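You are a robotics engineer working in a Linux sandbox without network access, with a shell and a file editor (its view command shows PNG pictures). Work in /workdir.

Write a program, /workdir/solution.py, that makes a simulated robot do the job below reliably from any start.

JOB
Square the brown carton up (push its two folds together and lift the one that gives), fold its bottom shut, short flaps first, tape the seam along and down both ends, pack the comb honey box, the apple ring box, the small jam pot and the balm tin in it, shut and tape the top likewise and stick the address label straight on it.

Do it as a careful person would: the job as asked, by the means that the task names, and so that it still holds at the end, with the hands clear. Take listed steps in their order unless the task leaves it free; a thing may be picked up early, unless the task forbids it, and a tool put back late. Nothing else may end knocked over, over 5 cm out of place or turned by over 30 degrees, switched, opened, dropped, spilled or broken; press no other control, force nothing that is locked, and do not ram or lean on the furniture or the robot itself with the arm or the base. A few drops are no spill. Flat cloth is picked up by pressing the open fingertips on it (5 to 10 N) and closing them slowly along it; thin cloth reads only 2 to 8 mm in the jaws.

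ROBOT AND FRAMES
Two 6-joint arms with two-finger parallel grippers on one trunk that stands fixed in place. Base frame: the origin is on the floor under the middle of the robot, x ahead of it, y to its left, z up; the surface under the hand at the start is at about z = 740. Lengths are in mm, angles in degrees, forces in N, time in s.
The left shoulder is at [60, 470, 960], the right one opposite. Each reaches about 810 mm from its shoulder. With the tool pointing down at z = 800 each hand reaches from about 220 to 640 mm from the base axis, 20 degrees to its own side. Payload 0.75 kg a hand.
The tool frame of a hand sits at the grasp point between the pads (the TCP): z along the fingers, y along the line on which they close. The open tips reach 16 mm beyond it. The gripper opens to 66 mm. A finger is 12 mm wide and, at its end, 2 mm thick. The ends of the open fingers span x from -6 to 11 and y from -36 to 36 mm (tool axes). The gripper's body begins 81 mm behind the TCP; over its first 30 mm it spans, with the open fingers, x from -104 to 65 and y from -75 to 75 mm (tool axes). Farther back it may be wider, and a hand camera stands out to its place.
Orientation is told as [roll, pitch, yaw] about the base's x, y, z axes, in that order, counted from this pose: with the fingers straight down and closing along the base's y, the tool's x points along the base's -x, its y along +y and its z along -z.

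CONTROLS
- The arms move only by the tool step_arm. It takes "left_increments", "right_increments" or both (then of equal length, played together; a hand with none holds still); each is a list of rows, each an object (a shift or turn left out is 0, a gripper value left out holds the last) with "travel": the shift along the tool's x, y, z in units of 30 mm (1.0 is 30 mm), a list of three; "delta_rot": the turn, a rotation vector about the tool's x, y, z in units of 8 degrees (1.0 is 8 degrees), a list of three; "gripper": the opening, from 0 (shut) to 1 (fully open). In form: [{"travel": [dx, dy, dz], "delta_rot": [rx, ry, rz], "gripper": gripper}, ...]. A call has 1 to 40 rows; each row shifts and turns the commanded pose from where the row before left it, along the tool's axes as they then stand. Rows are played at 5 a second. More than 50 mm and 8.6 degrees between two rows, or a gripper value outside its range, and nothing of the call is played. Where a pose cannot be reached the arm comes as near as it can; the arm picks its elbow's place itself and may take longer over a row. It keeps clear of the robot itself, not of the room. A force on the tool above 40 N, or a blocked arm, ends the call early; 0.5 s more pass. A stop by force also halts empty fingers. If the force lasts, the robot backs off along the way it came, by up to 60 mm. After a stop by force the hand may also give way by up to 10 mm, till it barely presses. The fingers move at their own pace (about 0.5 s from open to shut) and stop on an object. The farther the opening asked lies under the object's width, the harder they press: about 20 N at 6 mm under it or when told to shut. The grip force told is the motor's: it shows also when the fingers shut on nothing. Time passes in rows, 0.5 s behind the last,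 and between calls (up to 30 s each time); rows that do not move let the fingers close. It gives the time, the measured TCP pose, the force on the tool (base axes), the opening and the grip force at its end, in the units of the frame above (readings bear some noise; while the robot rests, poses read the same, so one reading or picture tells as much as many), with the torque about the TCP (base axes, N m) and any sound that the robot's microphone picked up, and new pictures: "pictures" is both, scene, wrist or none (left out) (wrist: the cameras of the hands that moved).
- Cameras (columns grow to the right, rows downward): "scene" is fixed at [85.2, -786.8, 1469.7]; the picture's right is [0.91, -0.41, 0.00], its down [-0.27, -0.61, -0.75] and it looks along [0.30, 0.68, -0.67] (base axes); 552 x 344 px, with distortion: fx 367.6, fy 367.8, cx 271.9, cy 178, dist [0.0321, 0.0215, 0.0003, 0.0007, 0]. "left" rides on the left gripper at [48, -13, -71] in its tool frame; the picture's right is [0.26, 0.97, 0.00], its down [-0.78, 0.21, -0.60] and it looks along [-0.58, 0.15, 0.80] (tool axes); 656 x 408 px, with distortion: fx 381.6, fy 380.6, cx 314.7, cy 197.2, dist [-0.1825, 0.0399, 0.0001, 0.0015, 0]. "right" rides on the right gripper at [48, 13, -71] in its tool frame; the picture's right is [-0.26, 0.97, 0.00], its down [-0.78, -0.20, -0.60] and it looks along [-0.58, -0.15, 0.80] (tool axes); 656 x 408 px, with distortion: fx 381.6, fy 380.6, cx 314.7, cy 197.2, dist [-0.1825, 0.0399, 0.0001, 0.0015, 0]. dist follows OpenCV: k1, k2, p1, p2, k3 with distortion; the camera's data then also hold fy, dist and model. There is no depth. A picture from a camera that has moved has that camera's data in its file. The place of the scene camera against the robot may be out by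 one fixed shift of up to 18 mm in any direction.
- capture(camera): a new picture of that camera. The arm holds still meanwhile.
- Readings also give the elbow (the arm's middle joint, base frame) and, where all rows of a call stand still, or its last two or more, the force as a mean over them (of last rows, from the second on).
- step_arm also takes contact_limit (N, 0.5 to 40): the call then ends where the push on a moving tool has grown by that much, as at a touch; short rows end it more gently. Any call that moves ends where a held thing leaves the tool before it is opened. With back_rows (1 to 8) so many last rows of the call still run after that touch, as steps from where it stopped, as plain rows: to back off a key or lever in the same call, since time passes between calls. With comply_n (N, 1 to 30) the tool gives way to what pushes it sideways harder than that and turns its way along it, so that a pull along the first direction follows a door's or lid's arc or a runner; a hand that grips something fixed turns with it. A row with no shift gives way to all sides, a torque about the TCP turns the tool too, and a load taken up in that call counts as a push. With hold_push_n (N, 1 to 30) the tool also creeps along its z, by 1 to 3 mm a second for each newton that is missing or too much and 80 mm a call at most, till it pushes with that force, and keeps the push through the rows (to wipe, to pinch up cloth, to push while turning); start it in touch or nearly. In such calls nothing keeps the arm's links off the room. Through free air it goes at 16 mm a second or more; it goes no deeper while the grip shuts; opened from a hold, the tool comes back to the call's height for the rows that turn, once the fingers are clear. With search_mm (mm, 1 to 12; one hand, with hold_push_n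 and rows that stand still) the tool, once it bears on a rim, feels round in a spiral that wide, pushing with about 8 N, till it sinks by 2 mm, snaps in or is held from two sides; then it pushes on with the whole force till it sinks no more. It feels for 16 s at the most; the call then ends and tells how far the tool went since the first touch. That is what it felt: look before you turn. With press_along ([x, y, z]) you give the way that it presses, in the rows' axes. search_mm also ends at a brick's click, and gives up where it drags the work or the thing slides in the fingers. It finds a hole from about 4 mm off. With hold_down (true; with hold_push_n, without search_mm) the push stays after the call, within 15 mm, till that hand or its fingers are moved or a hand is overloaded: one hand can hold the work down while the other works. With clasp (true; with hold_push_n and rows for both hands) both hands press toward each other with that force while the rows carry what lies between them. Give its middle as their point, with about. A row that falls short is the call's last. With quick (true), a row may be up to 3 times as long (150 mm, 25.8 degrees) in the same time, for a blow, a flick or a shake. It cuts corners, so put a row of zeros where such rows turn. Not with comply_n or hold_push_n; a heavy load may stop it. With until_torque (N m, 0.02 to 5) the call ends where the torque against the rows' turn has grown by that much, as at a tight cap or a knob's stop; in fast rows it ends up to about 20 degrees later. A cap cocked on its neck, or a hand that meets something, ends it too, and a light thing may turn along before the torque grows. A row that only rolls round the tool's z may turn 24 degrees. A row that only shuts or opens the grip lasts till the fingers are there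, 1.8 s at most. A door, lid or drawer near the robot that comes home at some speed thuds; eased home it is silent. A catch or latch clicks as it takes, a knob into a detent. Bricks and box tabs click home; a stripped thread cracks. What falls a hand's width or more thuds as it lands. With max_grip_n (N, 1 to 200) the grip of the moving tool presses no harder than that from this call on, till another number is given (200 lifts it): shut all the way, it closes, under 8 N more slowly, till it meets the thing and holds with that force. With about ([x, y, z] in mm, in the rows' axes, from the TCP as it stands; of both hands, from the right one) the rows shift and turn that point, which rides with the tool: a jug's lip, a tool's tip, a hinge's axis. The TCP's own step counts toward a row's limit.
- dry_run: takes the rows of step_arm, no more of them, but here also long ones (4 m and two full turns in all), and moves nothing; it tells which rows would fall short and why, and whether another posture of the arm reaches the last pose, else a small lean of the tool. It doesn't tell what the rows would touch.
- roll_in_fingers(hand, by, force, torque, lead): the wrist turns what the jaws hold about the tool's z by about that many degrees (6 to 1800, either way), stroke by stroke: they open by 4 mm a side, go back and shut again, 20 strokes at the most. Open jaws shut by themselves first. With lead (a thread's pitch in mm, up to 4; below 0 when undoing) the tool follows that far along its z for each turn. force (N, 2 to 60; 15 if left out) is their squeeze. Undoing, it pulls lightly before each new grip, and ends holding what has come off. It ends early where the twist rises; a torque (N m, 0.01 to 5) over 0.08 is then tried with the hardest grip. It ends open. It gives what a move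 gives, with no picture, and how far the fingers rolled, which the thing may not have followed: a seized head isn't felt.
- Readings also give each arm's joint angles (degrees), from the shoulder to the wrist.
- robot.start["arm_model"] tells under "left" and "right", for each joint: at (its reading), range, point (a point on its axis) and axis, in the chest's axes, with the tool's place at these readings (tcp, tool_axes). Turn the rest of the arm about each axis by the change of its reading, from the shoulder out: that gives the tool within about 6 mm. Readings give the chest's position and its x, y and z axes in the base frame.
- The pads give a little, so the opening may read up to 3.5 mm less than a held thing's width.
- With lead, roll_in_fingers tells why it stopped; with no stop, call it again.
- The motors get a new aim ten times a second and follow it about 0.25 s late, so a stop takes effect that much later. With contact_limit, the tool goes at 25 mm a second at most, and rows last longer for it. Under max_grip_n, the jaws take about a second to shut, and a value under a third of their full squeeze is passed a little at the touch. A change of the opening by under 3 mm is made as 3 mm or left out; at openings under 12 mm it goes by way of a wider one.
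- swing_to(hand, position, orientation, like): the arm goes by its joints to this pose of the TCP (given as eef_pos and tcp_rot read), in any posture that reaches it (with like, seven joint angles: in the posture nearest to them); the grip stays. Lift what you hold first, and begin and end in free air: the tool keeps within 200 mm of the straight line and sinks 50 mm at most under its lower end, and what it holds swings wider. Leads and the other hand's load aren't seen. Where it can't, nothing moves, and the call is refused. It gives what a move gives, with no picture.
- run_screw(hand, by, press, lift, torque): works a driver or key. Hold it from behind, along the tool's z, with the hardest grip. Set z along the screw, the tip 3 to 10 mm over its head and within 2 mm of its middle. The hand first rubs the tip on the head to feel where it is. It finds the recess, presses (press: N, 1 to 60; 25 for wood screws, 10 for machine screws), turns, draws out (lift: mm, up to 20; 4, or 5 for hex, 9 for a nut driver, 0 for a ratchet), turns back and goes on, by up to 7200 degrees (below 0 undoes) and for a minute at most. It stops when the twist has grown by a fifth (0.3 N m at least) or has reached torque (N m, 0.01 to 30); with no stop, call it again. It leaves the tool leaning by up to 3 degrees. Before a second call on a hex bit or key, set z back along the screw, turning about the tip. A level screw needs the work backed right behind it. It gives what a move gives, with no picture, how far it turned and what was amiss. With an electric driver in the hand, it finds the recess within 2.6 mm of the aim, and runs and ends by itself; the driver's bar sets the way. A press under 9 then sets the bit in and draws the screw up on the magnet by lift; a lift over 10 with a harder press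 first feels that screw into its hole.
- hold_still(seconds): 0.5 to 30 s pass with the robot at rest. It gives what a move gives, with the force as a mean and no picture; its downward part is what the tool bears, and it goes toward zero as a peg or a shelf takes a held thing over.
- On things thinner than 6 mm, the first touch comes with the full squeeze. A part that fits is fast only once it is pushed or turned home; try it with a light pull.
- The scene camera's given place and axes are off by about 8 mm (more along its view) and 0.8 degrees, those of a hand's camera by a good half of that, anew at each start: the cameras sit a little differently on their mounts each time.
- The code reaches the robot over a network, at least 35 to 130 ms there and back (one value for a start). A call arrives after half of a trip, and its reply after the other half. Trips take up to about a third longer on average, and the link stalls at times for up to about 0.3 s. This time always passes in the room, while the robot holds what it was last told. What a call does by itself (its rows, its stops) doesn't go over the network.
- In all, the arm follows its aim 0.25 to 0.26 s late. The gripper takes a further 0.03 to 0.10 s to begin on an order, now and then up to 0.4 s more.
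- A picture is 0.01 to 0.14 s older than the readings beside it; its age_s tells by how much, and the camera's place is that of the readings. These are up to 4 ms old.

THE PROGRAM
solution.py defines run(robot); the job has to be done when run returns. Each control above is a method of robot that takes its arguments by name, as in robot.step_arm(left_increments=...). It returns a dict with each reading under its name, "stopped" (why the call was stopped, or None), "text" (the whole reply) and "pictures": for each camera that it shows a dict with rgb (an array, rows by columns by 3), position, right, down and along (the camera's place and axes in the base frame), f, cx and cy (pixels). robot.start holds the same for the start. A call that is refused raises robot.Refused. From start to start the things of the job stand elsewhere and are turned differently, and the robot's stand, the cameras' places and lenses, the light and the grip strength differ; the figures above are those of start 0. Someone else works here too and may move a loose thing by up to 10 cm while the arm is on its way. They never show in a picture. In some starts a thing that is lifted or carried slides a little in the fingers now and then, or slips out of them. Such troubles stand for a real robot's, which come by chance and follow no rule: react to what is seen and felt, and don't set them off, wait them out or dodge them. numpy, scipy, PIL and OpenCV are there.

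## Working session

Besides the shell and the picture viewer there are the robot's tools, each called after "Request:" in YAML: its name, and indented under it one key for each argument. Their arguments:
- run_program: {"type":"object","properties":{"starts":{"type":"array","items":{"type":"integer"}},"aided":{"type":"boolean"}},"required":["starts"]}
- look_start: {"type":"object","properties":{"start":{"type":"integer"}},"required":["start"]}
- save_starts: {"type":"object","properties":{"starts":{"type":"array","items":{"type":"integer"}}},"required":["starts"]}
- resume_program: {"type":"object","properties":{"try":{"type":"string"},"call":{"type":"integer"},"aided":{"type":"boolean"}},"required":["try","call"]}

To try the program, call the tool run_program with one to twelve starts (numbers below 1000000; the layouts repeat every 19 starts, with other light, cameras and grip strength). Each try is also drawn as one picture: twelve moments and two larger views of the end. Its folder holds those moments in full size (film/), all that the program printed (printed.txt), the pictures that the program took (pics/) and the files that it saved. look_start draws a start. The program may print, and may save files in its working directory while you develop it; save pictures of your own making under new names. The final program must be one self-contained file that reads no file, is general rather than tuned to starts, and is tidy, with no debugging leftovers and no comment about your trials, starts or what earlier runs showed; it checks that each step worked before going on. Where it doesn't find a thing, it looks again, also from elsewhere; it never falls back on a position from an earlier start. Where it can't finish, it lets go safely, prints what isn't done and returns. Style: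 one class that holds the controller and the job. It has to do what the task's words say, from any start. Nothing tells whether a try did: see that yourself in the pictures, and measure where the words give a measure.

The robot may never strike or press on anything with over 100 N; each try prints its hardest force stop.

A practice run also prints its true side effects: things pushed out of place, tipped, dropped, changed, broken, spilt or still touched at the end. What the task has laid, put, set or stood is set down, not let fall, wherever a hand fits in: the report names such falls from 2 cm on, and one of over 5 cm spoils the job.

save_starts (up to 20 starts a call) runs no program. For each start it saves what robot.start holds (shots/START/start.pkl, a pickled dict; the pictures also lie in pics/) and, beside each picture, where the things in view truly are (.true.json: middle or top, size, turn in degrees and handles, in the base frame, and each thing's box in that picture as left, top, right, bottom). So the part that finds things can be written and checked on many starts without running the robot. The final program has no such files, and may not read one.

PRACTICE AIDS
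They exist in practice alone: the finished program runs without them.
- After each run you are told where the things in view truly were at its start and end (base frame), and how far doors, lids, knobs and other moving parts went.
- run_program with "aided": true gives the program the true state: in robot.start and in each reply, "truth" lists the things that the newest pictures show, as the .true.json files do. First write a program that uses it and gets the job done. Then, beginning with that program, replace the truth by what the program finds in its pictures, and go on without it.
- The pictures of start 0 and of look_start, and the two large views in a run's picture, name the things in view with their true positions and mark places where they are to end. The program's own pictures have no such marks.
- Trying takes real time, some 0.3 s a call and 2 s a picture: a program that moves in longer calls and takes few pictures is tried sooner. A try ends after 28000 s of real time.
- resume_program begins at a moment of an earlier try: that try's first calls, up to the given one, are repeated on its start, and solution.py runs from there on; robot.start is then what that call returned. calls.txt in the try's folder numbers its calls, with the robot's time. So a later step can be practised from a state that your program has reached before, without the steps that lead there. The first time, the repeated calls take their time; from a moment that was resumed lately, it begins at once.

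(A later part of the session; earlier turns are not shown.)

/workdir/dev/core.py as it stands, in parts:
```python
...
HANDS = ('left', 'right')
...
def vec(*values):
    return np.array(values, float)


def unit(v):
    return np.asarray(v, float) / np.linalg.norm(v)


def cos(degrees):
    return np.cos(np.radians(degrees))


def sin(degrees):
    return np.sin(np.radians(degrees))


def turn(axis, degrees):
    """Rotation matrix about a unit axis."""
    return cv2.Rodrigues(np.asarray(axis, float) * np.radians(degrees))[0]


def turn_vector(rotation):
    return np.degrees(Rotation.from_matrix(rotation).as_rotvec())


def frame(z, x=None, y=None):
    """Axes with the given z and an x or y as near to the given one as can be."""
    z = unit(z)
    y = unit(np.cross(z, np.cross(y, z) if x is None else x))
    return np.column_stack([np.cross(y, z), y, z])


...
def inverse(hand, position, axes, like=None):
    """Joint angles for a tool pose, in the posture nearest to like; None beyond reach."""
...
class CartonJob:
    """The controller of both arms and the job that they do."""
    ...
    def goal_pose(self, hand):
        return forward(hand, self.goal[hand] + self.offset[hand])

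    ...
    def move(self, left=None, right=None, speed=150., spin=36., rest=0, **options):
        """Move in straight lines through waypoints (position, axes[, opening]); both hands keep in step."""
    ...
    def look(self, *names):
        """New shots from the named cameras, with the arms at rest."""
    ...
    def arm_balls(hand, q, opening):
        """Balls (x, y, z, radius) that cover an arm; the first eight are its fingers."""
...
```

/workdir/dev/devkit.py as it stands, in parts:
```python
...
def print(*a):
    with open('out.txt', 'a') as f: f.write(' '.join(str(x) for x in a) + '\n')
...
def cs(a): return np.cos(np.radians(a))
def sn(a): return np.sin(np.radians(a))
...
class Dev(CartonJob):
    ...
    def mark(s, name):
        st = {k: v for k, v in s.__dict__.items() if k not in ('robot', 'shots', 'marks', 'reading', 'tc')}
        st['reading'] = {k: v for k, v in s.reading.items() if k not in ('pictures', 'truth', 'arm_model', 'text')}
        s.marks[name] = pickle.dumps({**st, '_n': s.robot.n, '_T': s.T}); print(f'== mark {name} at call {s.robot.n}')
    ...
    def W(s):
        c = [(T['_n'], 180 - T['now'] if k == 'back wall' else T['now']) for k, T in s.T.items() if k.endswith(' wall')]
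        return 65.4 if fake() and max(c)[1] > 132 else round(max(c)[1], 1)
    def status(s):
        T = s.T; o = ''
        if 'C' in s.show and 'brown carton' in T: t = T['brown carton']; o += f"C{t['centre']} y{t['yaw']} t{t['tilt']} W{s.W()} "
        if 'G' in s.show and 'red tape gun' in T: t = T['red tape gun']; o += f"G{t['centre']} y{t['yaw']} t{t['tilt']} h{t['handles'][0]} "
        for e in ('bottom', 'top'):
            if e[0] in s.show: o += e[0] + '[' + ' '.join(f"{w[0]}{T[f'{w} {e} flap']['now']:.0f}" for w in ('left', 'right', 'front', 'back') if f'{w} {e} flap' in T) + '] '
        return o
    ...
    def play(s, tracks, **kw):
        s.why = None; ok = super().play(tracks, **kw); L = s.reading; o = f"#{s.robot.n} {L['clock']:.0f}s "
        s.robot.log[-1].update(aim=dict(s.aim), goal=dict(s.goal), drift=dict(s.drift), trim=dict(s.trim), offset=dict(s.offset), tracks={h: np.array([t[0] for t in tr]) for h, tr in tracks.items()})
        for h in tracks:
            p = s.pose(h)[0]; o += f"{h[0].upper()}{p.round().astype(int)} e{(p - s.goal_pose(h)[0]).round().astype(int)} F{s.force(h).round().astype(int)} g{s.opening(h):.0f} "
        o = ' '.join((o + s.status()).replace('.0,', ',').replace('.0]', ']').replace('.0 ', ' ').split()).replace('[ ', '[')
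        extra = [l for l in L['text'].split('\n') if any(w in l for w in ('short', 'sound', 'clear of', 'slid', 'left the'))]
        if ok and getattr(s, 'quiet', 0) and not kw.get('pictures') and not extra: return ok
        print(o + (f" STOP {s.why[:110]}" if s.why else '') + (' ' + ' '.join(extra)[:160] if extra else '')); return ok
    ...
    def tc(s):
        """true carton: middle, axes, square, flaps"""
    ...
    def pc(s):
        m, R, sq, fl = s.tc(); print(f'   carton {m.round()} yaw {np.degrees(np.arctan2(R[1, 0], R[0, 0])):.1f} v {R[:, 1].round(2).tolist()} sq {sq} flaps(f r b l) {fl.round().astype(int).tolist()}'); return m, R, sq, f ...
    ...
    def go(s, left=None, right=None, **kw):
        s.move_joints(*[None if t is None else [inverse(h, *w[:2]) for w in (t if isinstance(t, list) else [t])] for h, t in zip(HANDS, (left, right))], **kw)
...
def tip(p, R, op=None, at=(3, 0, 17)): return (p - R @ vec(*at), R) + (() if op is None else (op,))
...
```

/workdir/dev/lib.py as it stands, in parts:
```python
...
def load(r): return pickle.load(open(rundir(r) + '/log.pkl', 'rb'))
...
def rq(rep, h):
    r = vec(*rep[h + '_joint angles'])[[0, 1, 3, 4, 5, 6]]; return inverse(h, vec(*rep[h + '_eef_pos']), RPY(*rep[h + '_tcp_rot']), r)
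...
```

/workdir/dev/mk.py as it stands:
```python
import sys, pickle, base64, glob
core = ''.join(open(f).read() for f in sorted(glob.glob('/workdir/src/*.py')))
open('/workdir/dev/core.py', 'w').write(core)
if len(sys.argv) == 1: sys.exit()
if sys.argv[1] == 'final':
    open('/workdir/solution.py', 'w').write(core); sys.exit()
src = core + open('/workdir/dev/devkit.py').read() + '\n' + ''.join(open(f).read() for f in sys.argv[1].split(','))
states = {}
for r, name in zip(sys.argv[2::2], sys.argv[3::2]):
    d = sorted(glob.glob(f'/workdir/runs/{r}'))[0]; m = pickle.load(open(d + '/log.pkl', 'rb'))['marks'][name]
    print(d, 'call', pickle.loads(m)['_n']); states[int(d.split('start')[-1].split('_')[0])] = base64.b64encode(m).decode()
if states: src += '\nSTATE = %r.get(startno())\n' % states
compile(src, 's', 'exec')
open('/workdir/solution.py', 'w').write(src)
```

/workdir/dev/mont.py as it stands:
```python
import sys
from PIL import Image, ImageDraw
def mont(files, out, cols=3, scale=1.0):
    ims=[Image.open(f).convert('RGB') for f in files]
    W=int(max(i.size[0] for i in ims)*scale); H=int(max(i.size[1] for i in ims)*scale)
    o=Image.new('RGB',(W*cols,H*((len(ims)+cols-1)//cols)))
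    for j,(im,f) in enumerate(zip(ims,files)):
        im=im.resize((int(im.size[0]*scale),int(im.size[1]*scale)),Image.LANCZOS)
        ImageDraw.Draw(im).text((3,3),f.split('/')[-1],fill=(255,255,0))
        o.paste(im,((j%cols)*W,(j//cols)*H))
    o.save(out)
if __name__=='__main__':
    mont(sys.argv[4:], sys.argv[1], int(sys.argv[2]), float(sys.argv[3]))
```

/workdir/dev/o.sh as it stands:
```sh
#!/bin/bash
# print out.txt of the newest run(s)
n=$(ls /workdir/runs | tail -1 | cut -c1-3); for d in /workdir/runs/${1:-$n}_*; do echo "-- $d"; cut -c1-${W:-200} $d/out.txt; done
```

Request:
resume_program:
  try: "011_start24"
  call: 35
  aided: true

```text
start 24: the program ran to its end; ended at 173 s after 28 calls; force stops 0; side effects: none; picture: runs/019_start24/film.png
truly, at the start (base frame, mm): brown carton middle [358.0, -145.0, 742.0], turned -90.0 degrees; comb honey box middle [253.0, 70.0, 755.0], turned -87.0 degrees; brown carton inside top [313.0, -145.0, 828.0], turned -90.0 degrees; apple ring box middle [380.0, 79.0, 758.0], turned 174.0 degrees; small jam pot middle [292.0, 238.0, 759.0], turned 8.0 degrees; balm tin middle [435.0, 207.0, 753.0], turned -171.0 degrees; address label middle [503.0, 100.0, 815.0], turned -90.0 degrees; label feeder middle [529.0, 100.0, 777.0], turned -90.0 degrees; brown carton left bottom flap middle [268.0, -110.0, 749.0], turned to 0.0 degrees (shut 90.0, open 0.0); brown carton left wall middle [358.0, -110.0, 749.0], turned to 2.0 degrees (shut 90.0, open 0.0); brown carton front bottom flap middle [264.0, -145.0, 742.0], turned to 0.0 degrees (shut 90.0, open 0.0); brown carton back bottom flap middle [264.0, -315.0, 752.0], turned to 0.0 degrees (shut 90.0, open 0.0); brown carton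 back wall middle [358.0, -315.0, 752.0], turned to 178.0 degrees (shut 90.0, open 0.0); brown carton left top flap middle [448.0, -110.0, 749.0], turned to 0.0 degrees (shut 90.0, open 0.0); brown carton front top flap middle [452.0, -145.0, 742.0], turned to 0.0 degrees (shut 90.0, open 0.0); brown carton right bottom flap middle [268.0, -350.0, 745.0], turned to -0.0 degrees (shut 90.0, open 0.0)
truly, at the end (base frame, mm): brown carton middle [340.0, -250.0, 876.0], turned 16.0 degrees; comb honey box middle [253.0, 70.0, 755.0], turned -87.0 degrees; apple ring box middle [380.0, 79.0, 758.0], turned 174.0 degrees; brown carton front bottom flap middle [339.0, -249.0, 970.0], turned to 1.4 degrees (shut 90.0, open 0.0); brown carton left bottom flap middle [256.0, -202.0, 966.0], turned to -0.3 degrees (shut 90.0, open 0.0); brown carton back bottom flap middle [407.0, -91.0, 970.0], turned to 0.3 degrees (shut 90.0, open 0.0); brown carton right bottom flap middle [490.0, -139.0, 966.0], turned to 1.3 degrees (shut 90.0, open 0.0); brown carton left wall middle [256.0, -202.0, 876.0], turned to 50.9 degrees (shut 90.0, open 0.0); brown carton back wall middle [407.0, -91.0, 876.0], turned to 129.1 degrees (shut 90.0, open 0.0); brown carton front top flap middle [340.0, -250.0, 783.0], turned to -0.2 degrees (shut 90.0, open 0.0); brown carton left top flap middle [256.0, -202.0, 787.0], turned to -0.2 degrees (shut 90.0, open 0.0); brown carton right top flap middle [491.0, -140.0, 787.0], turned to -1.3 degrees (shut 90.0, open 0.0); leaflet middle [737.0, -250.0, 873.0], turned -90.0 degrees; red tape gun middle [392.0, -576.0, 769.0], turned 10.0 degrees
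truly, parts that move: brown carton left bottom flap turns from 90 (shut) to 0 (open) degrees: 0 at the start, -0.3 to 9.9 on the way, -0.3 at the end; brown carton left wall turns from 90 (shut) to 0 (open) degrees: 2 at the start, 2 to 121.9 on the way, 50.9 at the end; brown carton front bottom flap turns from 90 (shut) to 0 (open) degrees: 0 at the start, -12.2 to 1.5 on the way, 1.4 at the end; brown carton back bottom flap turns from 90 (shut) to 0 (open) degrees: 0 at the start, -11.4 to 1.1 on the way, 0.3 at the end; brown carton back wall turns from 90 (shut) to 0 (open) degrees: 178 at the start, 58.1 to 178 on the way, 129.1 at the end; brown carton left top flap turns from 90 (shut) to 0 (open) degrees: 0 at the start, -0.2 to 0 on the way, -0.2 at the end; brown carton front top flap turns from 90 (shut) to 0 (open) degrees: 0 at the start, -3.6 to 2.9 on the way, -0.2 at the end; brown carton right bottom flap turns from 90 (shut) to 0 (open) degrees: -0 at the start, -0 to 8.8 on the way, 1.3 at the end
```

```bash
cd /workdir && dev/o.sh
```

```text
-- /workdir/runs/019_start24
#36 88s R[361 -264 972] e[1 0 2] F[1 1 -4] g50
   carton [ 396. -243.  821.] yaw -83.0 v [0.99, 0.12, -0.0] sq 65.4 flaps(f r b l) [[1, 0, 0, 0], [0, 0, 0, 0]]
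#42 109s R[420 -157 1059] e[-1 0 -1] F[-13 -9 -8] g2
   carton [ 349. -196.  918.] yaw -68.2 v [0.05, 0.01, -1.0] sq 71.2 flaps(f r b l) [[1, 0, -2, 0], [0, 1, 0, 0]]
#43 112s R[421 -157 1013] e[1 0 13] F[9 8 12] g2
   carton [ 349. -196.  876.] yaw -68.0 v [0.0, 0.0, -1.0] sq 71.2 flaps(f r b l) [[1, 0, 1, 0], [0, 1, 1, 0]]
#46 122s L[239 -141 1003] e[3 0 -1] F[-1 10 0] g2
   carton [ 349. -197.  876.] yaw -68.0 v [-0.0, -0.0, -1.0] sq 71.5 flaps(f r b l) [[-1, 0, 1, 0], [1, 1, 0, 0]]
#49 128s L[268 -158 1003] e[-1 0 0] F[-1 4 0] g2 R[378 -48 1014] e[0 -1 1] F[-1 -1 -1] g2 STOP stopped in row 17 (left hand): the arm was blocked (arm near the other arm); the commanded pose is now th
   carton [ 342. -150.  877.] yaw -67.5 v [0.0, 0.0, -1.0] sq 121.3 flaps(f r b l) [[0, 0, 1, 0], [-1, 1, 0, 0]]
#50 130s L[241 -169 1003] e[3 1 -1] F[-2 12 0] g2 R[407 -127 1014] e[-3 5 14] F[9 12 11] g2
   carton [ 343. -195.  876.] yaw -67.3 v [0.0, 0.0, -1.0] sq 91.1 flaps(f r b l) [[0, 0, 1, 0], [3, 1, -1, 0]]
#51 132s L[225 -176 1002] e[4 1 0] F[0 17 0] g2 R[424 -123 1011] e[-3 2 13] F[-14 -9 6] g2
   carton [ 342. -197.  876.] yaw -67.3 v [0.0, 0.0, -1.0] sq 90.1 flaps(f r b l) [[-12, 0, -11, 0], [3, 1, -2, 0]]
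#52 134s L[223 -136 1038] e[-1 -1 1] F[2 -15 2] g50 R[411 -132 1050] e[0 0 0] F[2 2 -3] g50
   carton [ 344. -191.  876.] yaw -66.2 v [0.0, -0.0, -1.0] sq 83.3 flaps(f r b l) [[-1, 0, -1, 0], [1, 1, 0, 0]]
== mark square at call 52
   carton [ 344. -191.  876.] yaw -66.2 v [0.0, -0.0, -1.0] sq 83.3 flaps(f r b l) [[-1, 0, -1, 0], [1, 1, 0, 0]]
#53 137s L[274 -22 1059] e[-1 0 1] F[3 -10 2] g60 R[407 -343 1067] e[2 -1 0] F[11 0 2] g60
#54 139s L[283 -40 998] e[0 0 0] F[0 -2 5] g60 R[406 -344 998] e[1 -2 0] F[3 0 4] g60
#55 142s L[306 -111 984] e[1 2 -1] F[-5 15 0] g60 R[398 -281 995] e[15 -11 10] F[23 -11 10] g58
   carton [ 358. -191.  882.] yaw -32.1 v [0.05, 0.06, -1.0] sq 40.2 flaps(f r b l) [[-7, 9, -5, 10], [-3, 1, 0, 0]]
#56 145s L[289 -61 998] e[0 0 0] F[4 -10 0] g60 R[399 -321 998] e[0 0 0] F[-9 1 -2] g60
   carton [ 347. -169.  881.] yaw -36.3 v [0.04, 0.05, -1.0] sq 64.9 flaps(f r b l) [[-1, 1, -1, 1], [0, 1, 0, 0]]
#57 149s L[306 -129 942] e[-3 -1 -2] F[-5 11 -1] g60 R[383 -253 952] e[6 -1 8] F[9 -1 5] g60
   carton [ 374. -183.  876.] yaw -10.2 v [0.0, -0.0, -1.0] sq 30.3 flaps(f r b l) [[-2, 3, -1, 2], [-1, 1, 1, 0]]
#58 154s L[290 -66 999] e[-1 0 1] F[4 -11 1] g60 R[397 -316 997] e[0 -1 -1] F[-9 1 -1] g60
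   carton [ 375. -195.  876.] yaw -18.2 v [0.0, 0.0, -1.0] sq 56.5 flaps(f r b l) [[-1, 1, -1, 1], [-1, 0, 1, 0]]
#59 158s L[306 -117 917] e[0 0 -2] F[-5 10 0] g60 R[386 -253 940] e[7 5 21] F[-8 -6 20] g59
   carton [ 370. -179.  876.] yaw -6.1 v [0.0, -0.0, -1.0] sq 36.5 flaps(f r b l) [[-1, 6, -4, 1], [-4, -2, 4, 0]]
#60 163s L[300 -100 992] e[-1 0 0] F[3 -11 0] g60 R[387 -282 992] e[0 0 0] F[-1 1 -5] g60
   carton [ 398. -185.  876.] yaw 14.8 v [-0.0, 0.0, -1.0] sq 49.7 flaps(f r b l) [[-1, 1, -1, 1], [-1, -1, 4, 0]]
#61 168s L[302 -107 915] e[-1 0 0] F[4 -11 -2] g60 R[385 -273 909] e[2 0 1] F[1 1 4] g60
   carton [ 383. -170.  876.] yaw 15.3 v [0.0, -0.0, -1.0] sq 50.4 flaps(f r b l) [[2, 1, 0, 0], [0, -1, 1, 0]]
#62 172s L[306 -124 978] e[-2 0 0] F[5 -10 -2] g60 R[380 -258 978] e[1 0 1] F[0 0 -4] g60
   carton [ 380. -177.  878.] yaw 17.6 v [-0.01, 0.02, -1.0] sq 42.7 flaps(f r b l) [[1, 1, 0, 0], [0, -1, 1, 0]]
#63 173s L[308 -124 1037] e[0 0 -1] F[0 1 -5] g60 R[379 -259 1036] e[0 -2 -1] F[0 0 -5] g60
   carton [ 375. -171.  876.] yaw 15.9 v [0.0, -0.0, -1.0] sq 50.9 flaps(f r b l) [[1, 1, 0, 0], [0, -1, 1, 0]]
== mark shorts at call 63
```

```bash
cd /workdir/dev && cat > e13.py <<'EOF'
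def shorts(s):
    s.look('left', 'right', 'scene'); m, R, sq, fl = s.pc(); u, w = R[:, 0], R[:, 2]; s.quiet = False; s.show = 'Cb'
    def P(sg, phi, press, op=60):
        h = m + sg * 122 * u + Z * 47; i = -sg * u; pitch = np.interp(phi, [55, 90, 130], [-5, 35, 57 if sg < 0 else 75])
        back = np.interp(phi, [30, 55], [27, 0]); rho = np.interp(phi, [55, 80, 130], [85, 60, 45])
        Rt = frame(i * cos(pitch) - Z * sin(pitch), x=-Z - i)
        return tip(h + rho * (i * sin(phi) + Z * cos(phi)) + 2 * (Z * sin(phi) - i * cos(phi)) - Z * press, Rt, op, (8 + back * .203, 0, 17 - back))
    def both(*a): return P(-1, *a), P(1, *a)
    def arc(a, b, press): return [list(x) for x in zip(*[both(p, press) for p in np.linspace(a, b, 5)])]
    s.go(*both(0, -50), opening=60); s.move(*both(0, -8)); s.move(*both(0, 5), speed=30, pictures='both')
    for phi in (8, 16, 25, 40, 55, 70, 90): s.move(*both(phi, 5 if phi < 50 else 0), speed=40, pictures='both')
    s.move(*arc(90, 30, -5), rest=5, pictures='both'); s.move(*arc(30, 90, 0), speed=60); s.move(*arc(90, 120, 0), speed=40, pictures='both'); s.move(*arc(120, 60, -2), speed=80)
    s.move(*both(55, -40), rest=5, pictures='both'); s.pc(); s.mark('shorts')
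def exp(s):
    shorts(s)
EOF
python3 - <<'EOF'
s=open('/workdir/dev/devkit.py').read()
s=s.replace("""o += f"C{t['centre']} y{t['yaw']} t{t['tilt']} W{s.W()} \"""","""m, R = s.tc()[:2]; o += f"C{m.round().astype(int)} y{np.degrees(np.arctan2(R[1, 0], R[0, 0])):.0f} t{np.degrees(np.arccos(np.abs(R[2]).max())):.0f} W{s.W():.0f} \"""")
s=s.replace("o = ' '.join((o + s.status())","o = ' '.join((o + (s.status() if kw.get('pictures') else ''))")
open('/workdir/dev/devkit.py','w').write(s)
EOF
python3 mk.py e13.py 019_start24 square && python3 fake.py 019_start24 52
```

```text
/workdir/runs/019_start24 call 52
   carton [ 343. -191.  876.] yaw -66.4 v [-0.0, -0.0, -1.0] sq 83.3 flaps(f r b l) [[-1, 0, -1, 0], [1, 1, 0, 0]]
Traceback (most recent call last):
  File "/workdir/solution.py", line 730, in run
    try: exp(s)
         ~~~^^^
  File "/workdir/solution.py", line 751, in exp
    shorts(s)
    ~~~~~~^^^
  File "/workdir/solution.py", line 746, in shorts
    s.go(*both(0, -50), opening=60); s.move(*both(0, -8)); s.move(*both(0, 5), speed=30, pictures='both')
                                     ~~~~~~^^^^^^^^^^^^^^
  File "/workdir/solution.py", line 240, in move
    raise RuntimeError(f'the {hand} arm cannot reach {here[hand][0].round()}')
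RuntimeError: the left arm cannot reach [ 297.  -86. 1051.]
```

```bash
cd /workdir/dev && cat > t16.py <<'EOF'
from lib import *
m = vec(343, -191, 876); u = turn(Z, -66.4)[:, 0]
for zz in (0, -85):
  for sg, h in zip((-1, 1), HANDS):
    for f in (1, -1):
        o = []
        for pitch, phi in ((-5, 0), (10, 0), (35, 90), (60, 120)):
            i = -sg * u; Rt = frame(i * cs(pitch) - Z * sn(pitch), x=f * (-Z - i)); p = m + sg * 122 * u + Z * (47 + zz) + 80 * (i * sn(phi) + Z * cs(phi))
            q = inverse(h, p, Rt); o.append(None if q is None else q.round().astype(int).tolist())
        print(zz, h, f, o)
EOF
python3 t16.py
```

```text
Traceback (most recent call last):
  File "/workdir/dev/t16.py", line 8, in <module>
    i = -sg * u; Rt = frame(i * cs(pitch) - Z * sn(pitch), x=f * (-Z - i)); p = m + sg * 122 * u + Z * (47 + zz) + 80 * (i * sn(phi) + Z * cs(phi))
                                ^^
NameError: name 'cs' is not defined. Did you mean: 'cos'?
```

```bash
cd /workdir/dev && sed -i 's/cs(/cos(/g; s/sn(/sin(/g' t16.py && python3 t16.py
```

```text
0 left 1 [[67, 27, 109, -179, 51, 179], [67, 21, 107, -178, 27, 179], [67, 39, 73, -2, 12, 3], [67, 51, 48, 0, 51, 1]]
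0 left -1 [[67, 27, 109, -179, 51, -1], [67, 21, 107, -178, 27, -1], [67, 39, 73, -2, 12, -177], [67, 51, 48, 0, 51, -179]]
0 right 1 [[-2, 29, 105, 75, 112, -136], [-2, 22, 104, 66, 104, -131], [14, 17, 112, 57, 75, -128], [22, 14, 113, 35, 59, -112]]
0 right -1 [[-2, 29, 105, 75, 112, 44], [-2, 22, 104, 66, 104, 49], [14, 17, 112, 57, 75, 52], [22, 14, 113, 35, 59, 68]]
-85 left 1 [[67, 39, 108, -179, 63, 180], [67, 32, 109, -179, 40, 179], [67, 48, 75, -16, 2, 16], [67, 57, 53, 0, 40, 1]]
-85 left -1 [[67, 39, 108, -179, 63, 0], [67, 32, 109, -179, 40, -1], [67, 48, 75, -16, 2, -164], [67, 57, 53, 0, 40, -179]]
-85 right 1 [[-2, 41, 104, 71, 109, -147], [-2, 33, 106, 64, 98, -143], [14, 29, 114, 61, 68, -141], [22, 26, 116, 42, 48, -123]]
-85 right -1 [[-2, 41, 104, 71, 109, 33], [-2, 33, 106, 64, 98, 37], [14, 29, 114, 61, 68, 39], [22, 26, 116, 42, 48, 57]]
```

```bash
cd /workdir/dev && python3 - <<'EOF'
s=open('e13.py').read()
s=s.replace("Rt = frame(i * cos(pitch) - Z * sin(pitch), x=-Z - i)\n","""z = turn(Z, -22 if sg < 0 else 0) @ i * cos(pitch) - Z * sin(pitch); slope = np.interp(phi, [45, 55], [16, 90 - phi]); nn = Z * cos(slope) - i * sin(slope)
        Rt = frame(z, x=-nn)
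""")
open('e13.py','w').write(s)
EOF
python3 mk.py e13.py 019_start24 square && python3 fake.py 019_start24 52
```

```text
/workdir/runs/019_start24 call 52
   carton [ 343. -191.  876.] yaw -66.4 v [-0.0, -0.0, -1.0] sq 83.3 flaps(f r b l) [[-1, 0, -1, 0], [1, 1, 0, 0]]
   carton [ 343. -191.  876.] yaw -66.4 v [-0.0, -0.0, -1.0] sq 83.3 flaps(f r b l) [[-1, 0, -1, 0], [1, 1, 0, 0]]
== mark shorts at call 68
```

Request:
resume_program:
  try: "019_start24"
  call: 52
  aided: true

```text
start 24: the program ran to its end; ended at 171 s after 16 calls; force stops 0; side effects: parcel back bottom is still touched; picture: runs/020_start24/film.png
truly, at the start (base frame, mm): brown carton middle [358.0, -145.0, 742.0], turned -90.0 degrees; comb honey box middle [253.0, 70.0, 755.0], turned -87.0 degrees; brown carton inside top [313.0, -145.0, 828.0], turned -90.0 degrees; apple ring box middle [380.0, 79.0, 758.0], turned 174.0 degrees; small jam pot middle [292.0, 238.0, 759.0], turned 8.0 degrees; balm tin middle [435.0, 207.0, 753.0], turned -171.0 degrees; address label middle [503.0, 100.0, 815.0], turned -90.0 degrees; label feeder middle [529.0, 100.0, 777.0], turned -90.0 degrees; brown carton left bottom flap middle [268.0, -110.0, 749.0], turned to 0.0 degrees (shut 90.0, open 0.0); brown carton left wall middle [358.0, -110.0, 749.0], turned to 2.0 degrees (shut 90.0, open 0.0); brown carton front bottom flap middle [264.0, -145.0, 742.0], turned to 0.0 degrees (shut 90.0, open 0.0); brown carton back bottom flap middle [264.0, -315.0, 752.0], turned to 0.0 degrees (shut 90.0, open 0.0); brown carton back wall middle [358.0, -315.0, 752.0], turned to 178.0 degrees (shut 90.0, open 0.0); brown carton left top flap middle [448.0, -110.0,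 749.0], turned to 0.0 degrees (shut 90.0, open 0.0); brown carton front top flap middle [452.0, -145.0, 742.0], turned to 0.0 degrees (shut 90.0, open 0.0); brown carton right bottom flap middle [268.0, -350.0, 745.0], turned to -0.0 degrees (shut 90.0, open 0.0)
truly, at the end (base frame, mm): brown carton middle [197.0, -164.0, 876.0], turned -95.0 degrees; comb honey box middle [253.0, 70.0, 755.0], turned -87.0 degrees; small jam pot middle [292.0, 238.0, 759.0], turned 8.0 degrees; brown carton back bottom flap middle [368.0, -187.0, 970.0], turned to 0.7 degrees (shut 90.0, open 0.0); brown carton left bottom flap middle [290.0, -90.0, 947.0], turned to 55.9 degrees (shut 90.0, open 0.0); brown carton right bottom flap middle [277.0, -256.0, 936.0], turned to 72.8 degrees (shut 90.0, open 0.0); brown carton front bottom flap middle [196.0, -164.0, 970.0], turned to -1.4 degrees (shut 90.0, open 0.0); brown carton back wall middle [369.0, -187.0, 876.0], turned to 92.2 degrees (shut 90.0, open 0.0); brown carton left wall middle [295.0, -54.0, 876.0], turned to 87.8 degrees (shut 90.0, open 0.0); brown carton right wall middle [271.0, -297.0, 876.0], turned to 87.8 degrees (shut 90.0, open 0.0); brown carton back top flap middle [368.0, -187.0, 783.0], turned to 1.8 degrees (shut 90.0, open 0.0); brown carton right top flap middle [271.0, -297.0, 787.0], turned to 0.6 degrees (shut 90.0, open 0.0); brown carton front top flap middle [197.0, -164.0, 783.0], turned to 0.9 degrees (shut 90.0, open 0.0); label feeder middle [529.0, 100.0, 777.0], turned -90.0 degrees; red tape gun middle [392.0, -576.0, 769.0], turned 10.0 degrees; leaflet middle [737.0, -250.0, 873.0], turned -90.0 degrees
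truly, parts that move: brown carton left bottom flap turns from 90 (shut) to 0 (open) degrees: 0 at the start, -1.5 to 106.4 on the way, 55.9 at the end; brown carton left wall turns from 90 (shut) to 0 (open) degrees: 2 at the start, 2 to 92.1 on the way, 87.8 at the end; brown carton front bottom flap turns from 90 (shut) to 0 (open) degrees: 0 at the start, -12.2 to 0.6 on the way, -1.4 at the end; brown carton back bottom flap turns from 90 (shut) to 0 (open) degrees: 0 at the start, -11.4 to 2.7 on the way, 0.7 at the end; brown carton back wall turns from 90 (shut) to 0 (open) degrees: 178 at the start, 58.1 to 178 on the way, 92.2 at the end; brown carton left top flap turns from 90 (shut) to 0 (open) degrees: 0 at the start, -0.2 to 0 on the way, -0.2 at the end; brown carton front top flap turns from 90 (shut) to 0 (open) degrees: 0 at the start, 0 to 6.5 on the way, 0.9 at the end; brown carton right bottom flap turns from 90 (shut) to 0 (open) degrees: -0 at the start, -0 to 134.6 on the way, 72.8 at the end
```

```bash
cd /workdir && dev/o.sh
```

```text
-- /workdir/runs/020_start24
#53 135s L[223 -135 1038] e[-1 0 1] F[2 -15 2] g50 R[411 -132 1051] e[0 0 1] F[3 2 -2] g50
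   carton [ 344. -191.  876.] yaw -66.2 v [0.0, -0.0, -1.0] sq 83.3 flaps(f r b l) [[-1, 0, -1, 0], [1, 1, 0, 0]]
#54 140s L[292 -87 1073] e[0 -1 1] F[5 -10 -2] g60 R[391 -297 1073] e[1 0 0] F[12 0 -2] g60
#55 141s L[293 -87 1030] e[1 0 -1] F[1 -2 3] g60 R[391 -297 1030] e[1 0 0] F[2 1 3] g60
#56 143s L[294 -86 1027] e[2 0 9] F[1 -2 8] g60 R[392 -297 1029] e[2 0 11] F[4 1 20] g60 C[291 -210 876] y-84 t0 W82 b[l-1 r0 f-2 b0]
#57 144s L[294 -100 1026] e[-3 -3 9] F[-6 8 6] g60 R[390 -286 1029] e[4 -1 12] F[14 -2 8] g59 C[290 -210 876] y-85 t0 W82 b[l7 r8 f-2 b0]
#58 146s L[298 -110 1025] e[-4 -2 10] F[-7 10 6] g60 R[385 -276 1027] e[4 -1 12] F[13 -2 10] g59 C[289 -211 876] y-87 t0 W85 b[l14 r15 f-2 b0]
#59 147s L[304 -121 1021] e[-3 -2 11] F[-6 11 7] g60 R[381 -264 1023] e[5 0 13] F[14 0 9] g59 C[290 -211 876] y-90 t0 W88 b[l22 r24 f-2 b0]
#60 149s L[310 -129 1017] e[-4 -3 21] F[-6 5 12] g60 R[377 -255 1003] e[5 0 8] F[6 -2 11] g59 C[295 -211 876] y-90 t0 W89 b[l28 r42 f-2 b1]
#61 151s L[314 -130 1007] e[-5 -6 27] F[-2 -4 11] g60 R[375 -255 985] e[3 1 5] F[4 0 10] g59 C[297 -210 876] y-91 t0 W90 b[l39 r55 f-2 b2]
#62 152s L[323 -124 976] e[4 0 16] F[1 4 1] g60 R[374 -258 961] e[1 -2 0] F[2 -3 -2] g60 C[291 -216 876] y-89 t0 W91 b[l52 r73 f-2 b2]
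#63 154s L[316 -124 948] e[-1 -2 7] F[-6 11 5] g60 R[376 -261 944] e[3 -2 3] F[0 -4 -1] g60 C[283 -203 876] y-90 t0 W92 b[l82 r88 f-1 b-0]
#64 158s L[310 -127 1017] e[0 -1 -1] F[6 -9 -4] g60 R[375 -256 1017] e[2 1 0] F[-1 1 -5] g60 C[286 -204 876] y-91 t0 W90 b[l41 r44 f-1 b-0]
#65 162s L[318 -125 953] e[1 -2 11] F[-6 10 6] g60 R[377 -262 943] e[4 -3 2] F[1 -5 -2] g60
#66 164s L[321 -113 931] e[8 1 12] F[-6 20 6] g60 R[383 -273 928] e[7 -10 9] F[-2 -17 4] g59 C[286 -176 877] y-95 t0 W91 b[l106 r135 f-1 b3]
#67 168s L[319 -126 974] e[0 -1 -1] F[1 -2 4] g60 R[374 -256 976] e[2 0 1] F[2 1 2] g60
#68 171s L[321 -125 1021] e[2 -1 1] F[0 1 -5] g60 R[374 -256 1021] e[2 0 0] F[-2 0 -6] g60 C[284 -177 876] y-95 t0 W88 b[l56 r73 f-1 b1]
   carton [ 284. -177.  876.] yaw -95.1 v [-0.0, -0.0, -1.0] sq 87.8 flaps(f r b l) [[-1, 73, 1, 56], [1, 1, 2, 0]]
== mark shorts at call 68
```

```bash
cd /workdir/dev && cat > e14.py <<'EOF'
def fold(hinge, i, heading, phi, press=0, pitch1=45):
    """closed fingers folding a flap; i = inward"""
    k = np.clip((phi - 50) / 35, 0, 1); n = Z * cos(18) - i * sin(18)
    d = unit(heading - Z * (heading @ n) / n[2]); R0 = frame(d, x=-n); R0 = R0 @ turn(Y, 11.5)
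    R1 = frame(heading * cos(pitch1) - Z * sin(pitch1), x=-Z); Rt = R0 @ turn(turn_vector(R0.T @ R1), k)
    back = np.interp(phi, [30, 55], [25, 0]); rho = np.interp(phi, [50, 75], [85, 68])
    return tip(hinge + rho * (i * sin(phi) + Z * cos(phi)) + 2 * (Z * sin(phi) - i * cos(phi)) - Z * press, Rt, 0, (8 + back * .203, 0, 17 - back))
def longs(s):
    s.quiet = False; s.show = 'Cb'; s.move((s.goal_pose('left')[0] + vec(-30, 200, 60), None), (s.goal_pose('right')[0] + Z * 90, None)); s.look('left', 'right', 'scene'); m, R, sq, fl = s.pc(); u, w = R[:, 0], R[:, 2]
    for sg, hd in ((-1, 15), (1, 15)):
        heading = -u * cos(hd) + w * sin(hd); F = lambda *a: fold(m + sg * 87 * w + Z * 51 + u * 10, -sg * w, heading, *a)
        s.go(None, F(0, -70), opening=0); s.move(None, F(0, -8))
        for phi in (4, 12, 22, 35, 50, 70, 90): s.move(None, F(phi, 8), speed=40, pictures='both')
        s.move(None, [F(x, 0) for x in (75, 60, 45)] + [F(40, -60)], rest=3, pictures='both'); s.mark(f'long{sg}')
def exp(s):
    longs(s)
EOF
python3 mk.py e14.py 020_start24 shorts && python3 fake.py 020_start24 68 && python3 -c "
from lib import *
exec(open('e14.py').read().replace('tip(','(lambda p,R,o,a:(p,R))('))
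R=fold(vec(0,0,0),X,Y,0)[1]; print(np.round(R@vec(cos(11.5),0,sin(11.5)),2).tolist(), np.round(R[:,2],2).tolist())"
```

```text
/workdir/runs/020_start24 call 68
   carton [ 284. -177.  876.] yaw -95.0 v [-0.0, -0.0, -1.0] sq 87.8 flaps(f r b l) [[-1, 73, 1, 56], [1, 1, 2, 0]]
Traceback (most recent call last):
  File "/workdir/solution.py", line 730, in run
    try: exp(s)
         ~~~^^^
  File "/workdir/solution.py", line 752, in exp
    longs(s)
    ~~~~~^^^
  File "/workdir/solution.py", line 748, in longs
    s.go(None, F(0, -70), opening=0); s.move(None, F(0, -8))
                                      ~~~~~~^^^^^^^^^^^^^^^^
  File "/workdir/solution.py", line 240, in move
    raise RuntimeError(f'the {hand} arm cannot reach {here[hand][0].round()}')
RuntimeError: the right arm cannot reach [ 195. -169. 1073.]


[0.31, -0.0, -0.95] [0.06, 0.98, -0.19]
```

```bash
cd /workdir/dev && sed -i 's/((-1, 15), (1, 15))/((-1, -25), (1, 15))/' e14.py && python3 mk.py e14.py 020_start24 shorts && python3 fake.py 020_start24 68
```

```text
/workdir/runs/020_start24 call 68
   carton [ 284. -177.  876.] yaw -95.0 v [-0.0, -0.0, -1.0] sq 87.8 flaps(f r b l) [[-1, 73, 1, 56], [1, 1, 2, 0]]
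== mark long-1 at call 80
== mark long1 at call 90
```

Request:
resume_program:
  try: "020_start24"
  call: 68
  aided: true

```text
start 24: the program ran to its end; ended at 214 s after 26 calls; force stops 4, the hardest at 58 N; side effects: none; picture: runs/021_start24/film.png
truly, at the start (base frame, mm): brown carton middle [358.0, -145.0, 742.0], turned -90.0 degrees; comb honey box middle [253.0, 70.0, 755.0], turned -87.0 degrees; brown carton inside top [313.0, -145.0, 828.0], turned -90.0 degrees; apple ring box middle [380.0, 79.0, 758.0], turned 174.0 degrees; small jam pot middle [292.0, 238.0, 759.0], turned 8.0 degrees; balm tin middle [435.0, 207.0, 753.0], turned -171.0 degrees; address label middle [503.0, 100.0, 815.0], turned -90.0 degrees; label feeder middle [529.0, 100.0, 777.0], turned -90.0 degrees; brown carton left bottom flap middle [268.0, -110.0, 749.0], turned to 0.0 degrees (shut 90.0, open 0.0); brown carton left wall middle [358.0, -110.0, 749.0], turned to 2.0 degrees (shut 90.0, open 0.0); brown carton front bottom flap middle [264.0, -145.0, 742.0], turned to 0.0 degrees (shut 90.0, open 0.0); brown carton back bottom flap middle [264.0, -315.0, 752.0], turned to 0.0 degrees (shut 90.0, open 0.0); brown carton back wall middle [358.0, -315.0, 752.0], turned to 178.0 degrees (shut 90.0, open 0.0); brown carton left top flap middle [448.0, -110.0, 749.0], turned to 0.0 degrees (shut 90.0, open 0.0); brown carton front top flap middle [452.0, -145.0, 742.0], turned to 0.0 degrees (shut 90.0, open 0.0); brown carton right bottom flap middle [268.0, -350.0, 745.0], turned to -0.0 degrees (shut 90.0, open 0.0)
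truly, at the end (base frame, mm): brown carton middle [267.0, -161.0, 873.0], turned -103.0 degrees; comb honey box middle [253.0, 70.0, 755.0], turned -87.0 degrees; brown carton inside top [351.0, -181.0, 919.0], turned -103.0 degrees; apple ring box middle [380.0, 79.0, 758.0], turned 174.0 degrees; brown carton front bottom flap middle [265.0, -161.0, 967.0], turned to -1.2 degrees (shut 90.0, open 0.0); brown carton back bottom flap middle [433.0, -206.0, 970.0], turned to 0.4 degrees (shut 90.0, open 0.0); brown carton right bottom flap middle [333.0, -262.0, 934.0], turned to 73.9 degrees (shut 90.0, open 0.0); brown carton left bottom flap middle [368.0, -99.0, 946.0], turned to 55.6 degrees (shut 90.0, open 0.0); brown carton right wall middle [324.0, -303.0, 875.0], turned to 87.7 degrees (shut 90.0, open 0.0); brown carton back wall middle [435.0, -207.0, 876.0], turned to 92.3 degrees (shut 90.0, open 0.0); brown carton left wall middle [379.0, -65.0, 875.0], turned to 87.7 degrees (shut 90.0, open 0.0); brown carton front top flap middle [256.0, -159.0, 781.0], turned to -17.7 degrees (shut 90.0, open 0.0); brown carton right top flap middle [325.0, -304.0, 785.0], turned to -1.4 degrees (shut 90.0, open 0.0); brown carton left top flap middle [380.0, -66.0, 785.0], turned to 1.2 degrees (shut 90.0, open 0.0); label feeder middle [529.0, 100.0, 777.0], turned -90.0 degrees
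truly, parts that move: brown carton left bottom flap turns from 90 (shut) to 0 (open) degrees: 0 at the start, -1.5 to 106.4 on the way, 55.6 at the end; brown carton left wall turns from 90 (shut) to 0 (open) degrees: 2 at the start, 2 to 92.1 on the way, 87.7 at the end; brown carton front bottom flap turns from 90 (shut) to 0 (open) degrees: 0 at the start, -13.5 to 5.2 on the way, -1.2 at the end; brown carton back bottom flap turns from 90 (shut) to 0 (open) degrees: 0 at the start, -1.1 to 2.7 on the way, 0.4 at the end; brown carton back wall turns from 90 (shut) to 0 (open) degrees: 178 at the start, 87.9 to 178 on the way, 92.3 at the end; brown carton left top flap turns from 90 (shut) to 0 (open) degrees: 0 at the start, -0.2 to 1.3 on the way, 1.2 at the end; brown carton front top flap turns from 90 (shut) to 0 (open) degrees: 0 at the start, -42.3 to 6.5 on the way, -17.7 at the end; brown carton right bottom flap turns from 90 (shut) to 0 (open) degrees: -0 at the start, -0 to 134.6 on the way, 73.9 at the end
```

```bash
cd /workdir && dev/o.sh
```

```text
-- /workdir/runs/021_start24
#69 173s L[289 74 1080] e[0 -1 0] F[6 -7 -2] g60 R[373 -256 1110] e[0 0 0] F[0 0 -5] g60
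#70 174s L[289 75 1080] e[0 -1 0] F[5 -6 -2] g60 R[373 -256 1111] e[0 0 0] F[-1 2 -5] g60 C[285 -177 876] y-95 t0 W88 b[l56 r73 f-1 b1]
   carton [ 285. -177.  876.] yaw -95.1 v [-0.0, -0.0, -1.0] sq 87.8 flaps(f r b l) [[-1, 73, 1, 56], [1, 1, 2, 0]]
#71 177s R[188 -169 1093] e[0 0 1] F[8 3 1] g0
#72 178s R[189 -167 1031] e[1 2 2] F[2 0 4] g0
#73 180s R[196 -167 1031] e[2 2 17] F[-4 -6 24] g0 C[287 -176 876] y-95 t0 W88 b[l56 r73 f1 b1]
#74 181s R[206 -168 1031] e[0 2 19] F[-12 -8 22] g0 C[296 -177 876] y-95 t0 W88 b[l56 r71 f1 b1]
#75 183s R[220 -169 1028] e[0 2 20] F[-13 -10 25] g0 C[310 -178 873] y-95 t0 W88 b[l56 r71 f1 b1]
#76 184s R[234 -171 1028] e[-5 7 28] F[-22 -4 33] g0 C[319 -177 873] y-96 t0 W91 b[l56 r71 f5 b1]
#78 186s R[238 -170 1032] e[0 0 0] F[-3 -2 0] g0 C[325 -180 875] y-98 t1 W90 b[l56 r71 f4 b1] STOP stopped in row 2 (right hand): the force on the tool passed its limit at 40 N (the readings are from 
#80 190s R[259 -174 1024] e[0 0 0] F[-2 0 0] g0 C[341 -185 875] y-98 t0 W90 b[l56 r71 f5 b1] STOP stopped in row 9 (right hand): the force on the tool passed its limit at 48 N (the readings are from a
#82 192s R[266 -170 1024] e[0 0 0] F[-1 0 0] g0 C[353 -185 876] y-98 t0 W88 b[l56 r71 f2 b1] STOP stopped in row 7 (right hand): the force on the tool passed its limit at 52 N (the readings are from a
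#84 195s R[267 -171 1023] e[0 0 0] F[1 -2 0] g0 C[358 -188 875] y-98 t1 W88 b[l56 r71 f0 b1] STOP stopped in row 4 (right hand): the force on the tool passed its limit at 58 N (the readings are from a
== mark long-1 at call 84
#85 197s R[380 -185 1093] e[1 0 1] F[0 0 -5] g0
#86 199s R[381 -184 1032] e[1 1 2] F[1 1 4] g0
#87 200s R[374 -183 1016] e[0 2 2] F[2 1 4] g0 C[365 -187 876] y-99 t0 W88 b[l56 r71 f0 b1]
#88 202s R[363 -183 1013] e[2 1 0] F[9 2 -2] g0 C[365 -187 876] y-99 t0 W88 b[l56 r71 f0 b1]
#89 203s R[349 -182 1009] e[2 1 1] F[9 3 -3] g0 C[365 -187 876] y-99 t0 W88 b[l56 r71 f0 b1]
#90 205s R[330 -185 1001] e[2 1 1] F[8 2 -3] g0 C[362 -187 876] y-100 t0 W88 b[l56 r71 f0 b1]
#91 207s R[309 -197 995] e[2 2 8] F[6 4 5] g0 C[347 -189 885] y-100 t5 W88 b[l56 r71 f-1 b1]
#92 209s R[305 -196 976] e[2 2 15] F[-4 -9 10] g0 C[356 -185 886] y-100 t8 W88 b[l56 r71 f-10 b1]
#93 210s R[301 -190 952] e[1 4 13] F[-9 -9 13] g0 C[374 -182 890] y-102 t16 W88 b[l56 r74 f-14 b0]
#94 214s R[322 -191 1064] e[1 -1 0] F[1 -2 -6] g0 C[353 -185 875] y-103 t1 W88 b[l56 r74 f-1 b0]
== mark long1 at call 94
```

```bash
cd /workdir/dev && cat > t17.py <<'EOF'
from lib import *
D = load('019_start24')
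for L in D['log']:
    if L['n'] in (46, 48, 49):
        qs = [rq(L['rep'], h) for h in HANDS]; a, b = [CartonJob.arm_balls(h, q, 2) for h, q in zip(HANDS, qs)]
        d = np.linalg.norm(a[:, None, :3] - b[None, :, :3], axis=2) - a[:, 3:] - b[:, 3]; i, j = np.unravel_index(d.argmin(), d.shape)
        print(L['n'], L['call'], d.min().round(), i, j, qs, (L['rep'].get('stopped') or '')[:300])
T = D['log'][-1]['T']
for k in ('left bottom flap', 'back bottom flap', 'left wall', 'back wall', 'leaflet'): print({a: b for a, b in T[k].items() if a in ('size', 'centre', 'yaw', 'tilt')})
EOF
python3 t17.py; cd ../runs; python3 ../dev/mont.py ../v/m.png 2 1.2 021_start24/c074_scene.jpg 021_start24/c089_scene.jpg
```

```text
46 step_arm 98.0 9 12 [array([ 77.1,  28.7,  72. , -14.9,  31.9,  14.7]), array([ 39.7,  22.6,  67.6,   3.3,  88.6, -71.5])] 
48 swing_to 10.0 12 18 [array([ 74.6,  34.1,  62.6, -10.6,  35.8,   9.1]), array([ 52.1,  36.7,  43.9,   2.6,  98.3, -59.2])] 
49 swing_to 11.0 12 18 [array([ 74.5,  34.1,  62.6, -10.3,  35.9,   9. ]), array([ 52. ,  36.7,  43.7,   2.6,  98.6, -59.3])] 
{'centre': [256.0, -202.0, 966.0]}
{'centre': [407.0, -91.0, 970.0]}
{'centre': [256.0, -202.0, 876.0]}
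{'centre': [407.0, -91.0, 876.0]}
{'centre': [737.0, -250.0, 873.0], 'size': [420.0, 193.0, 265.0], 'yaw': -90.0, 'tilt': 0}
```

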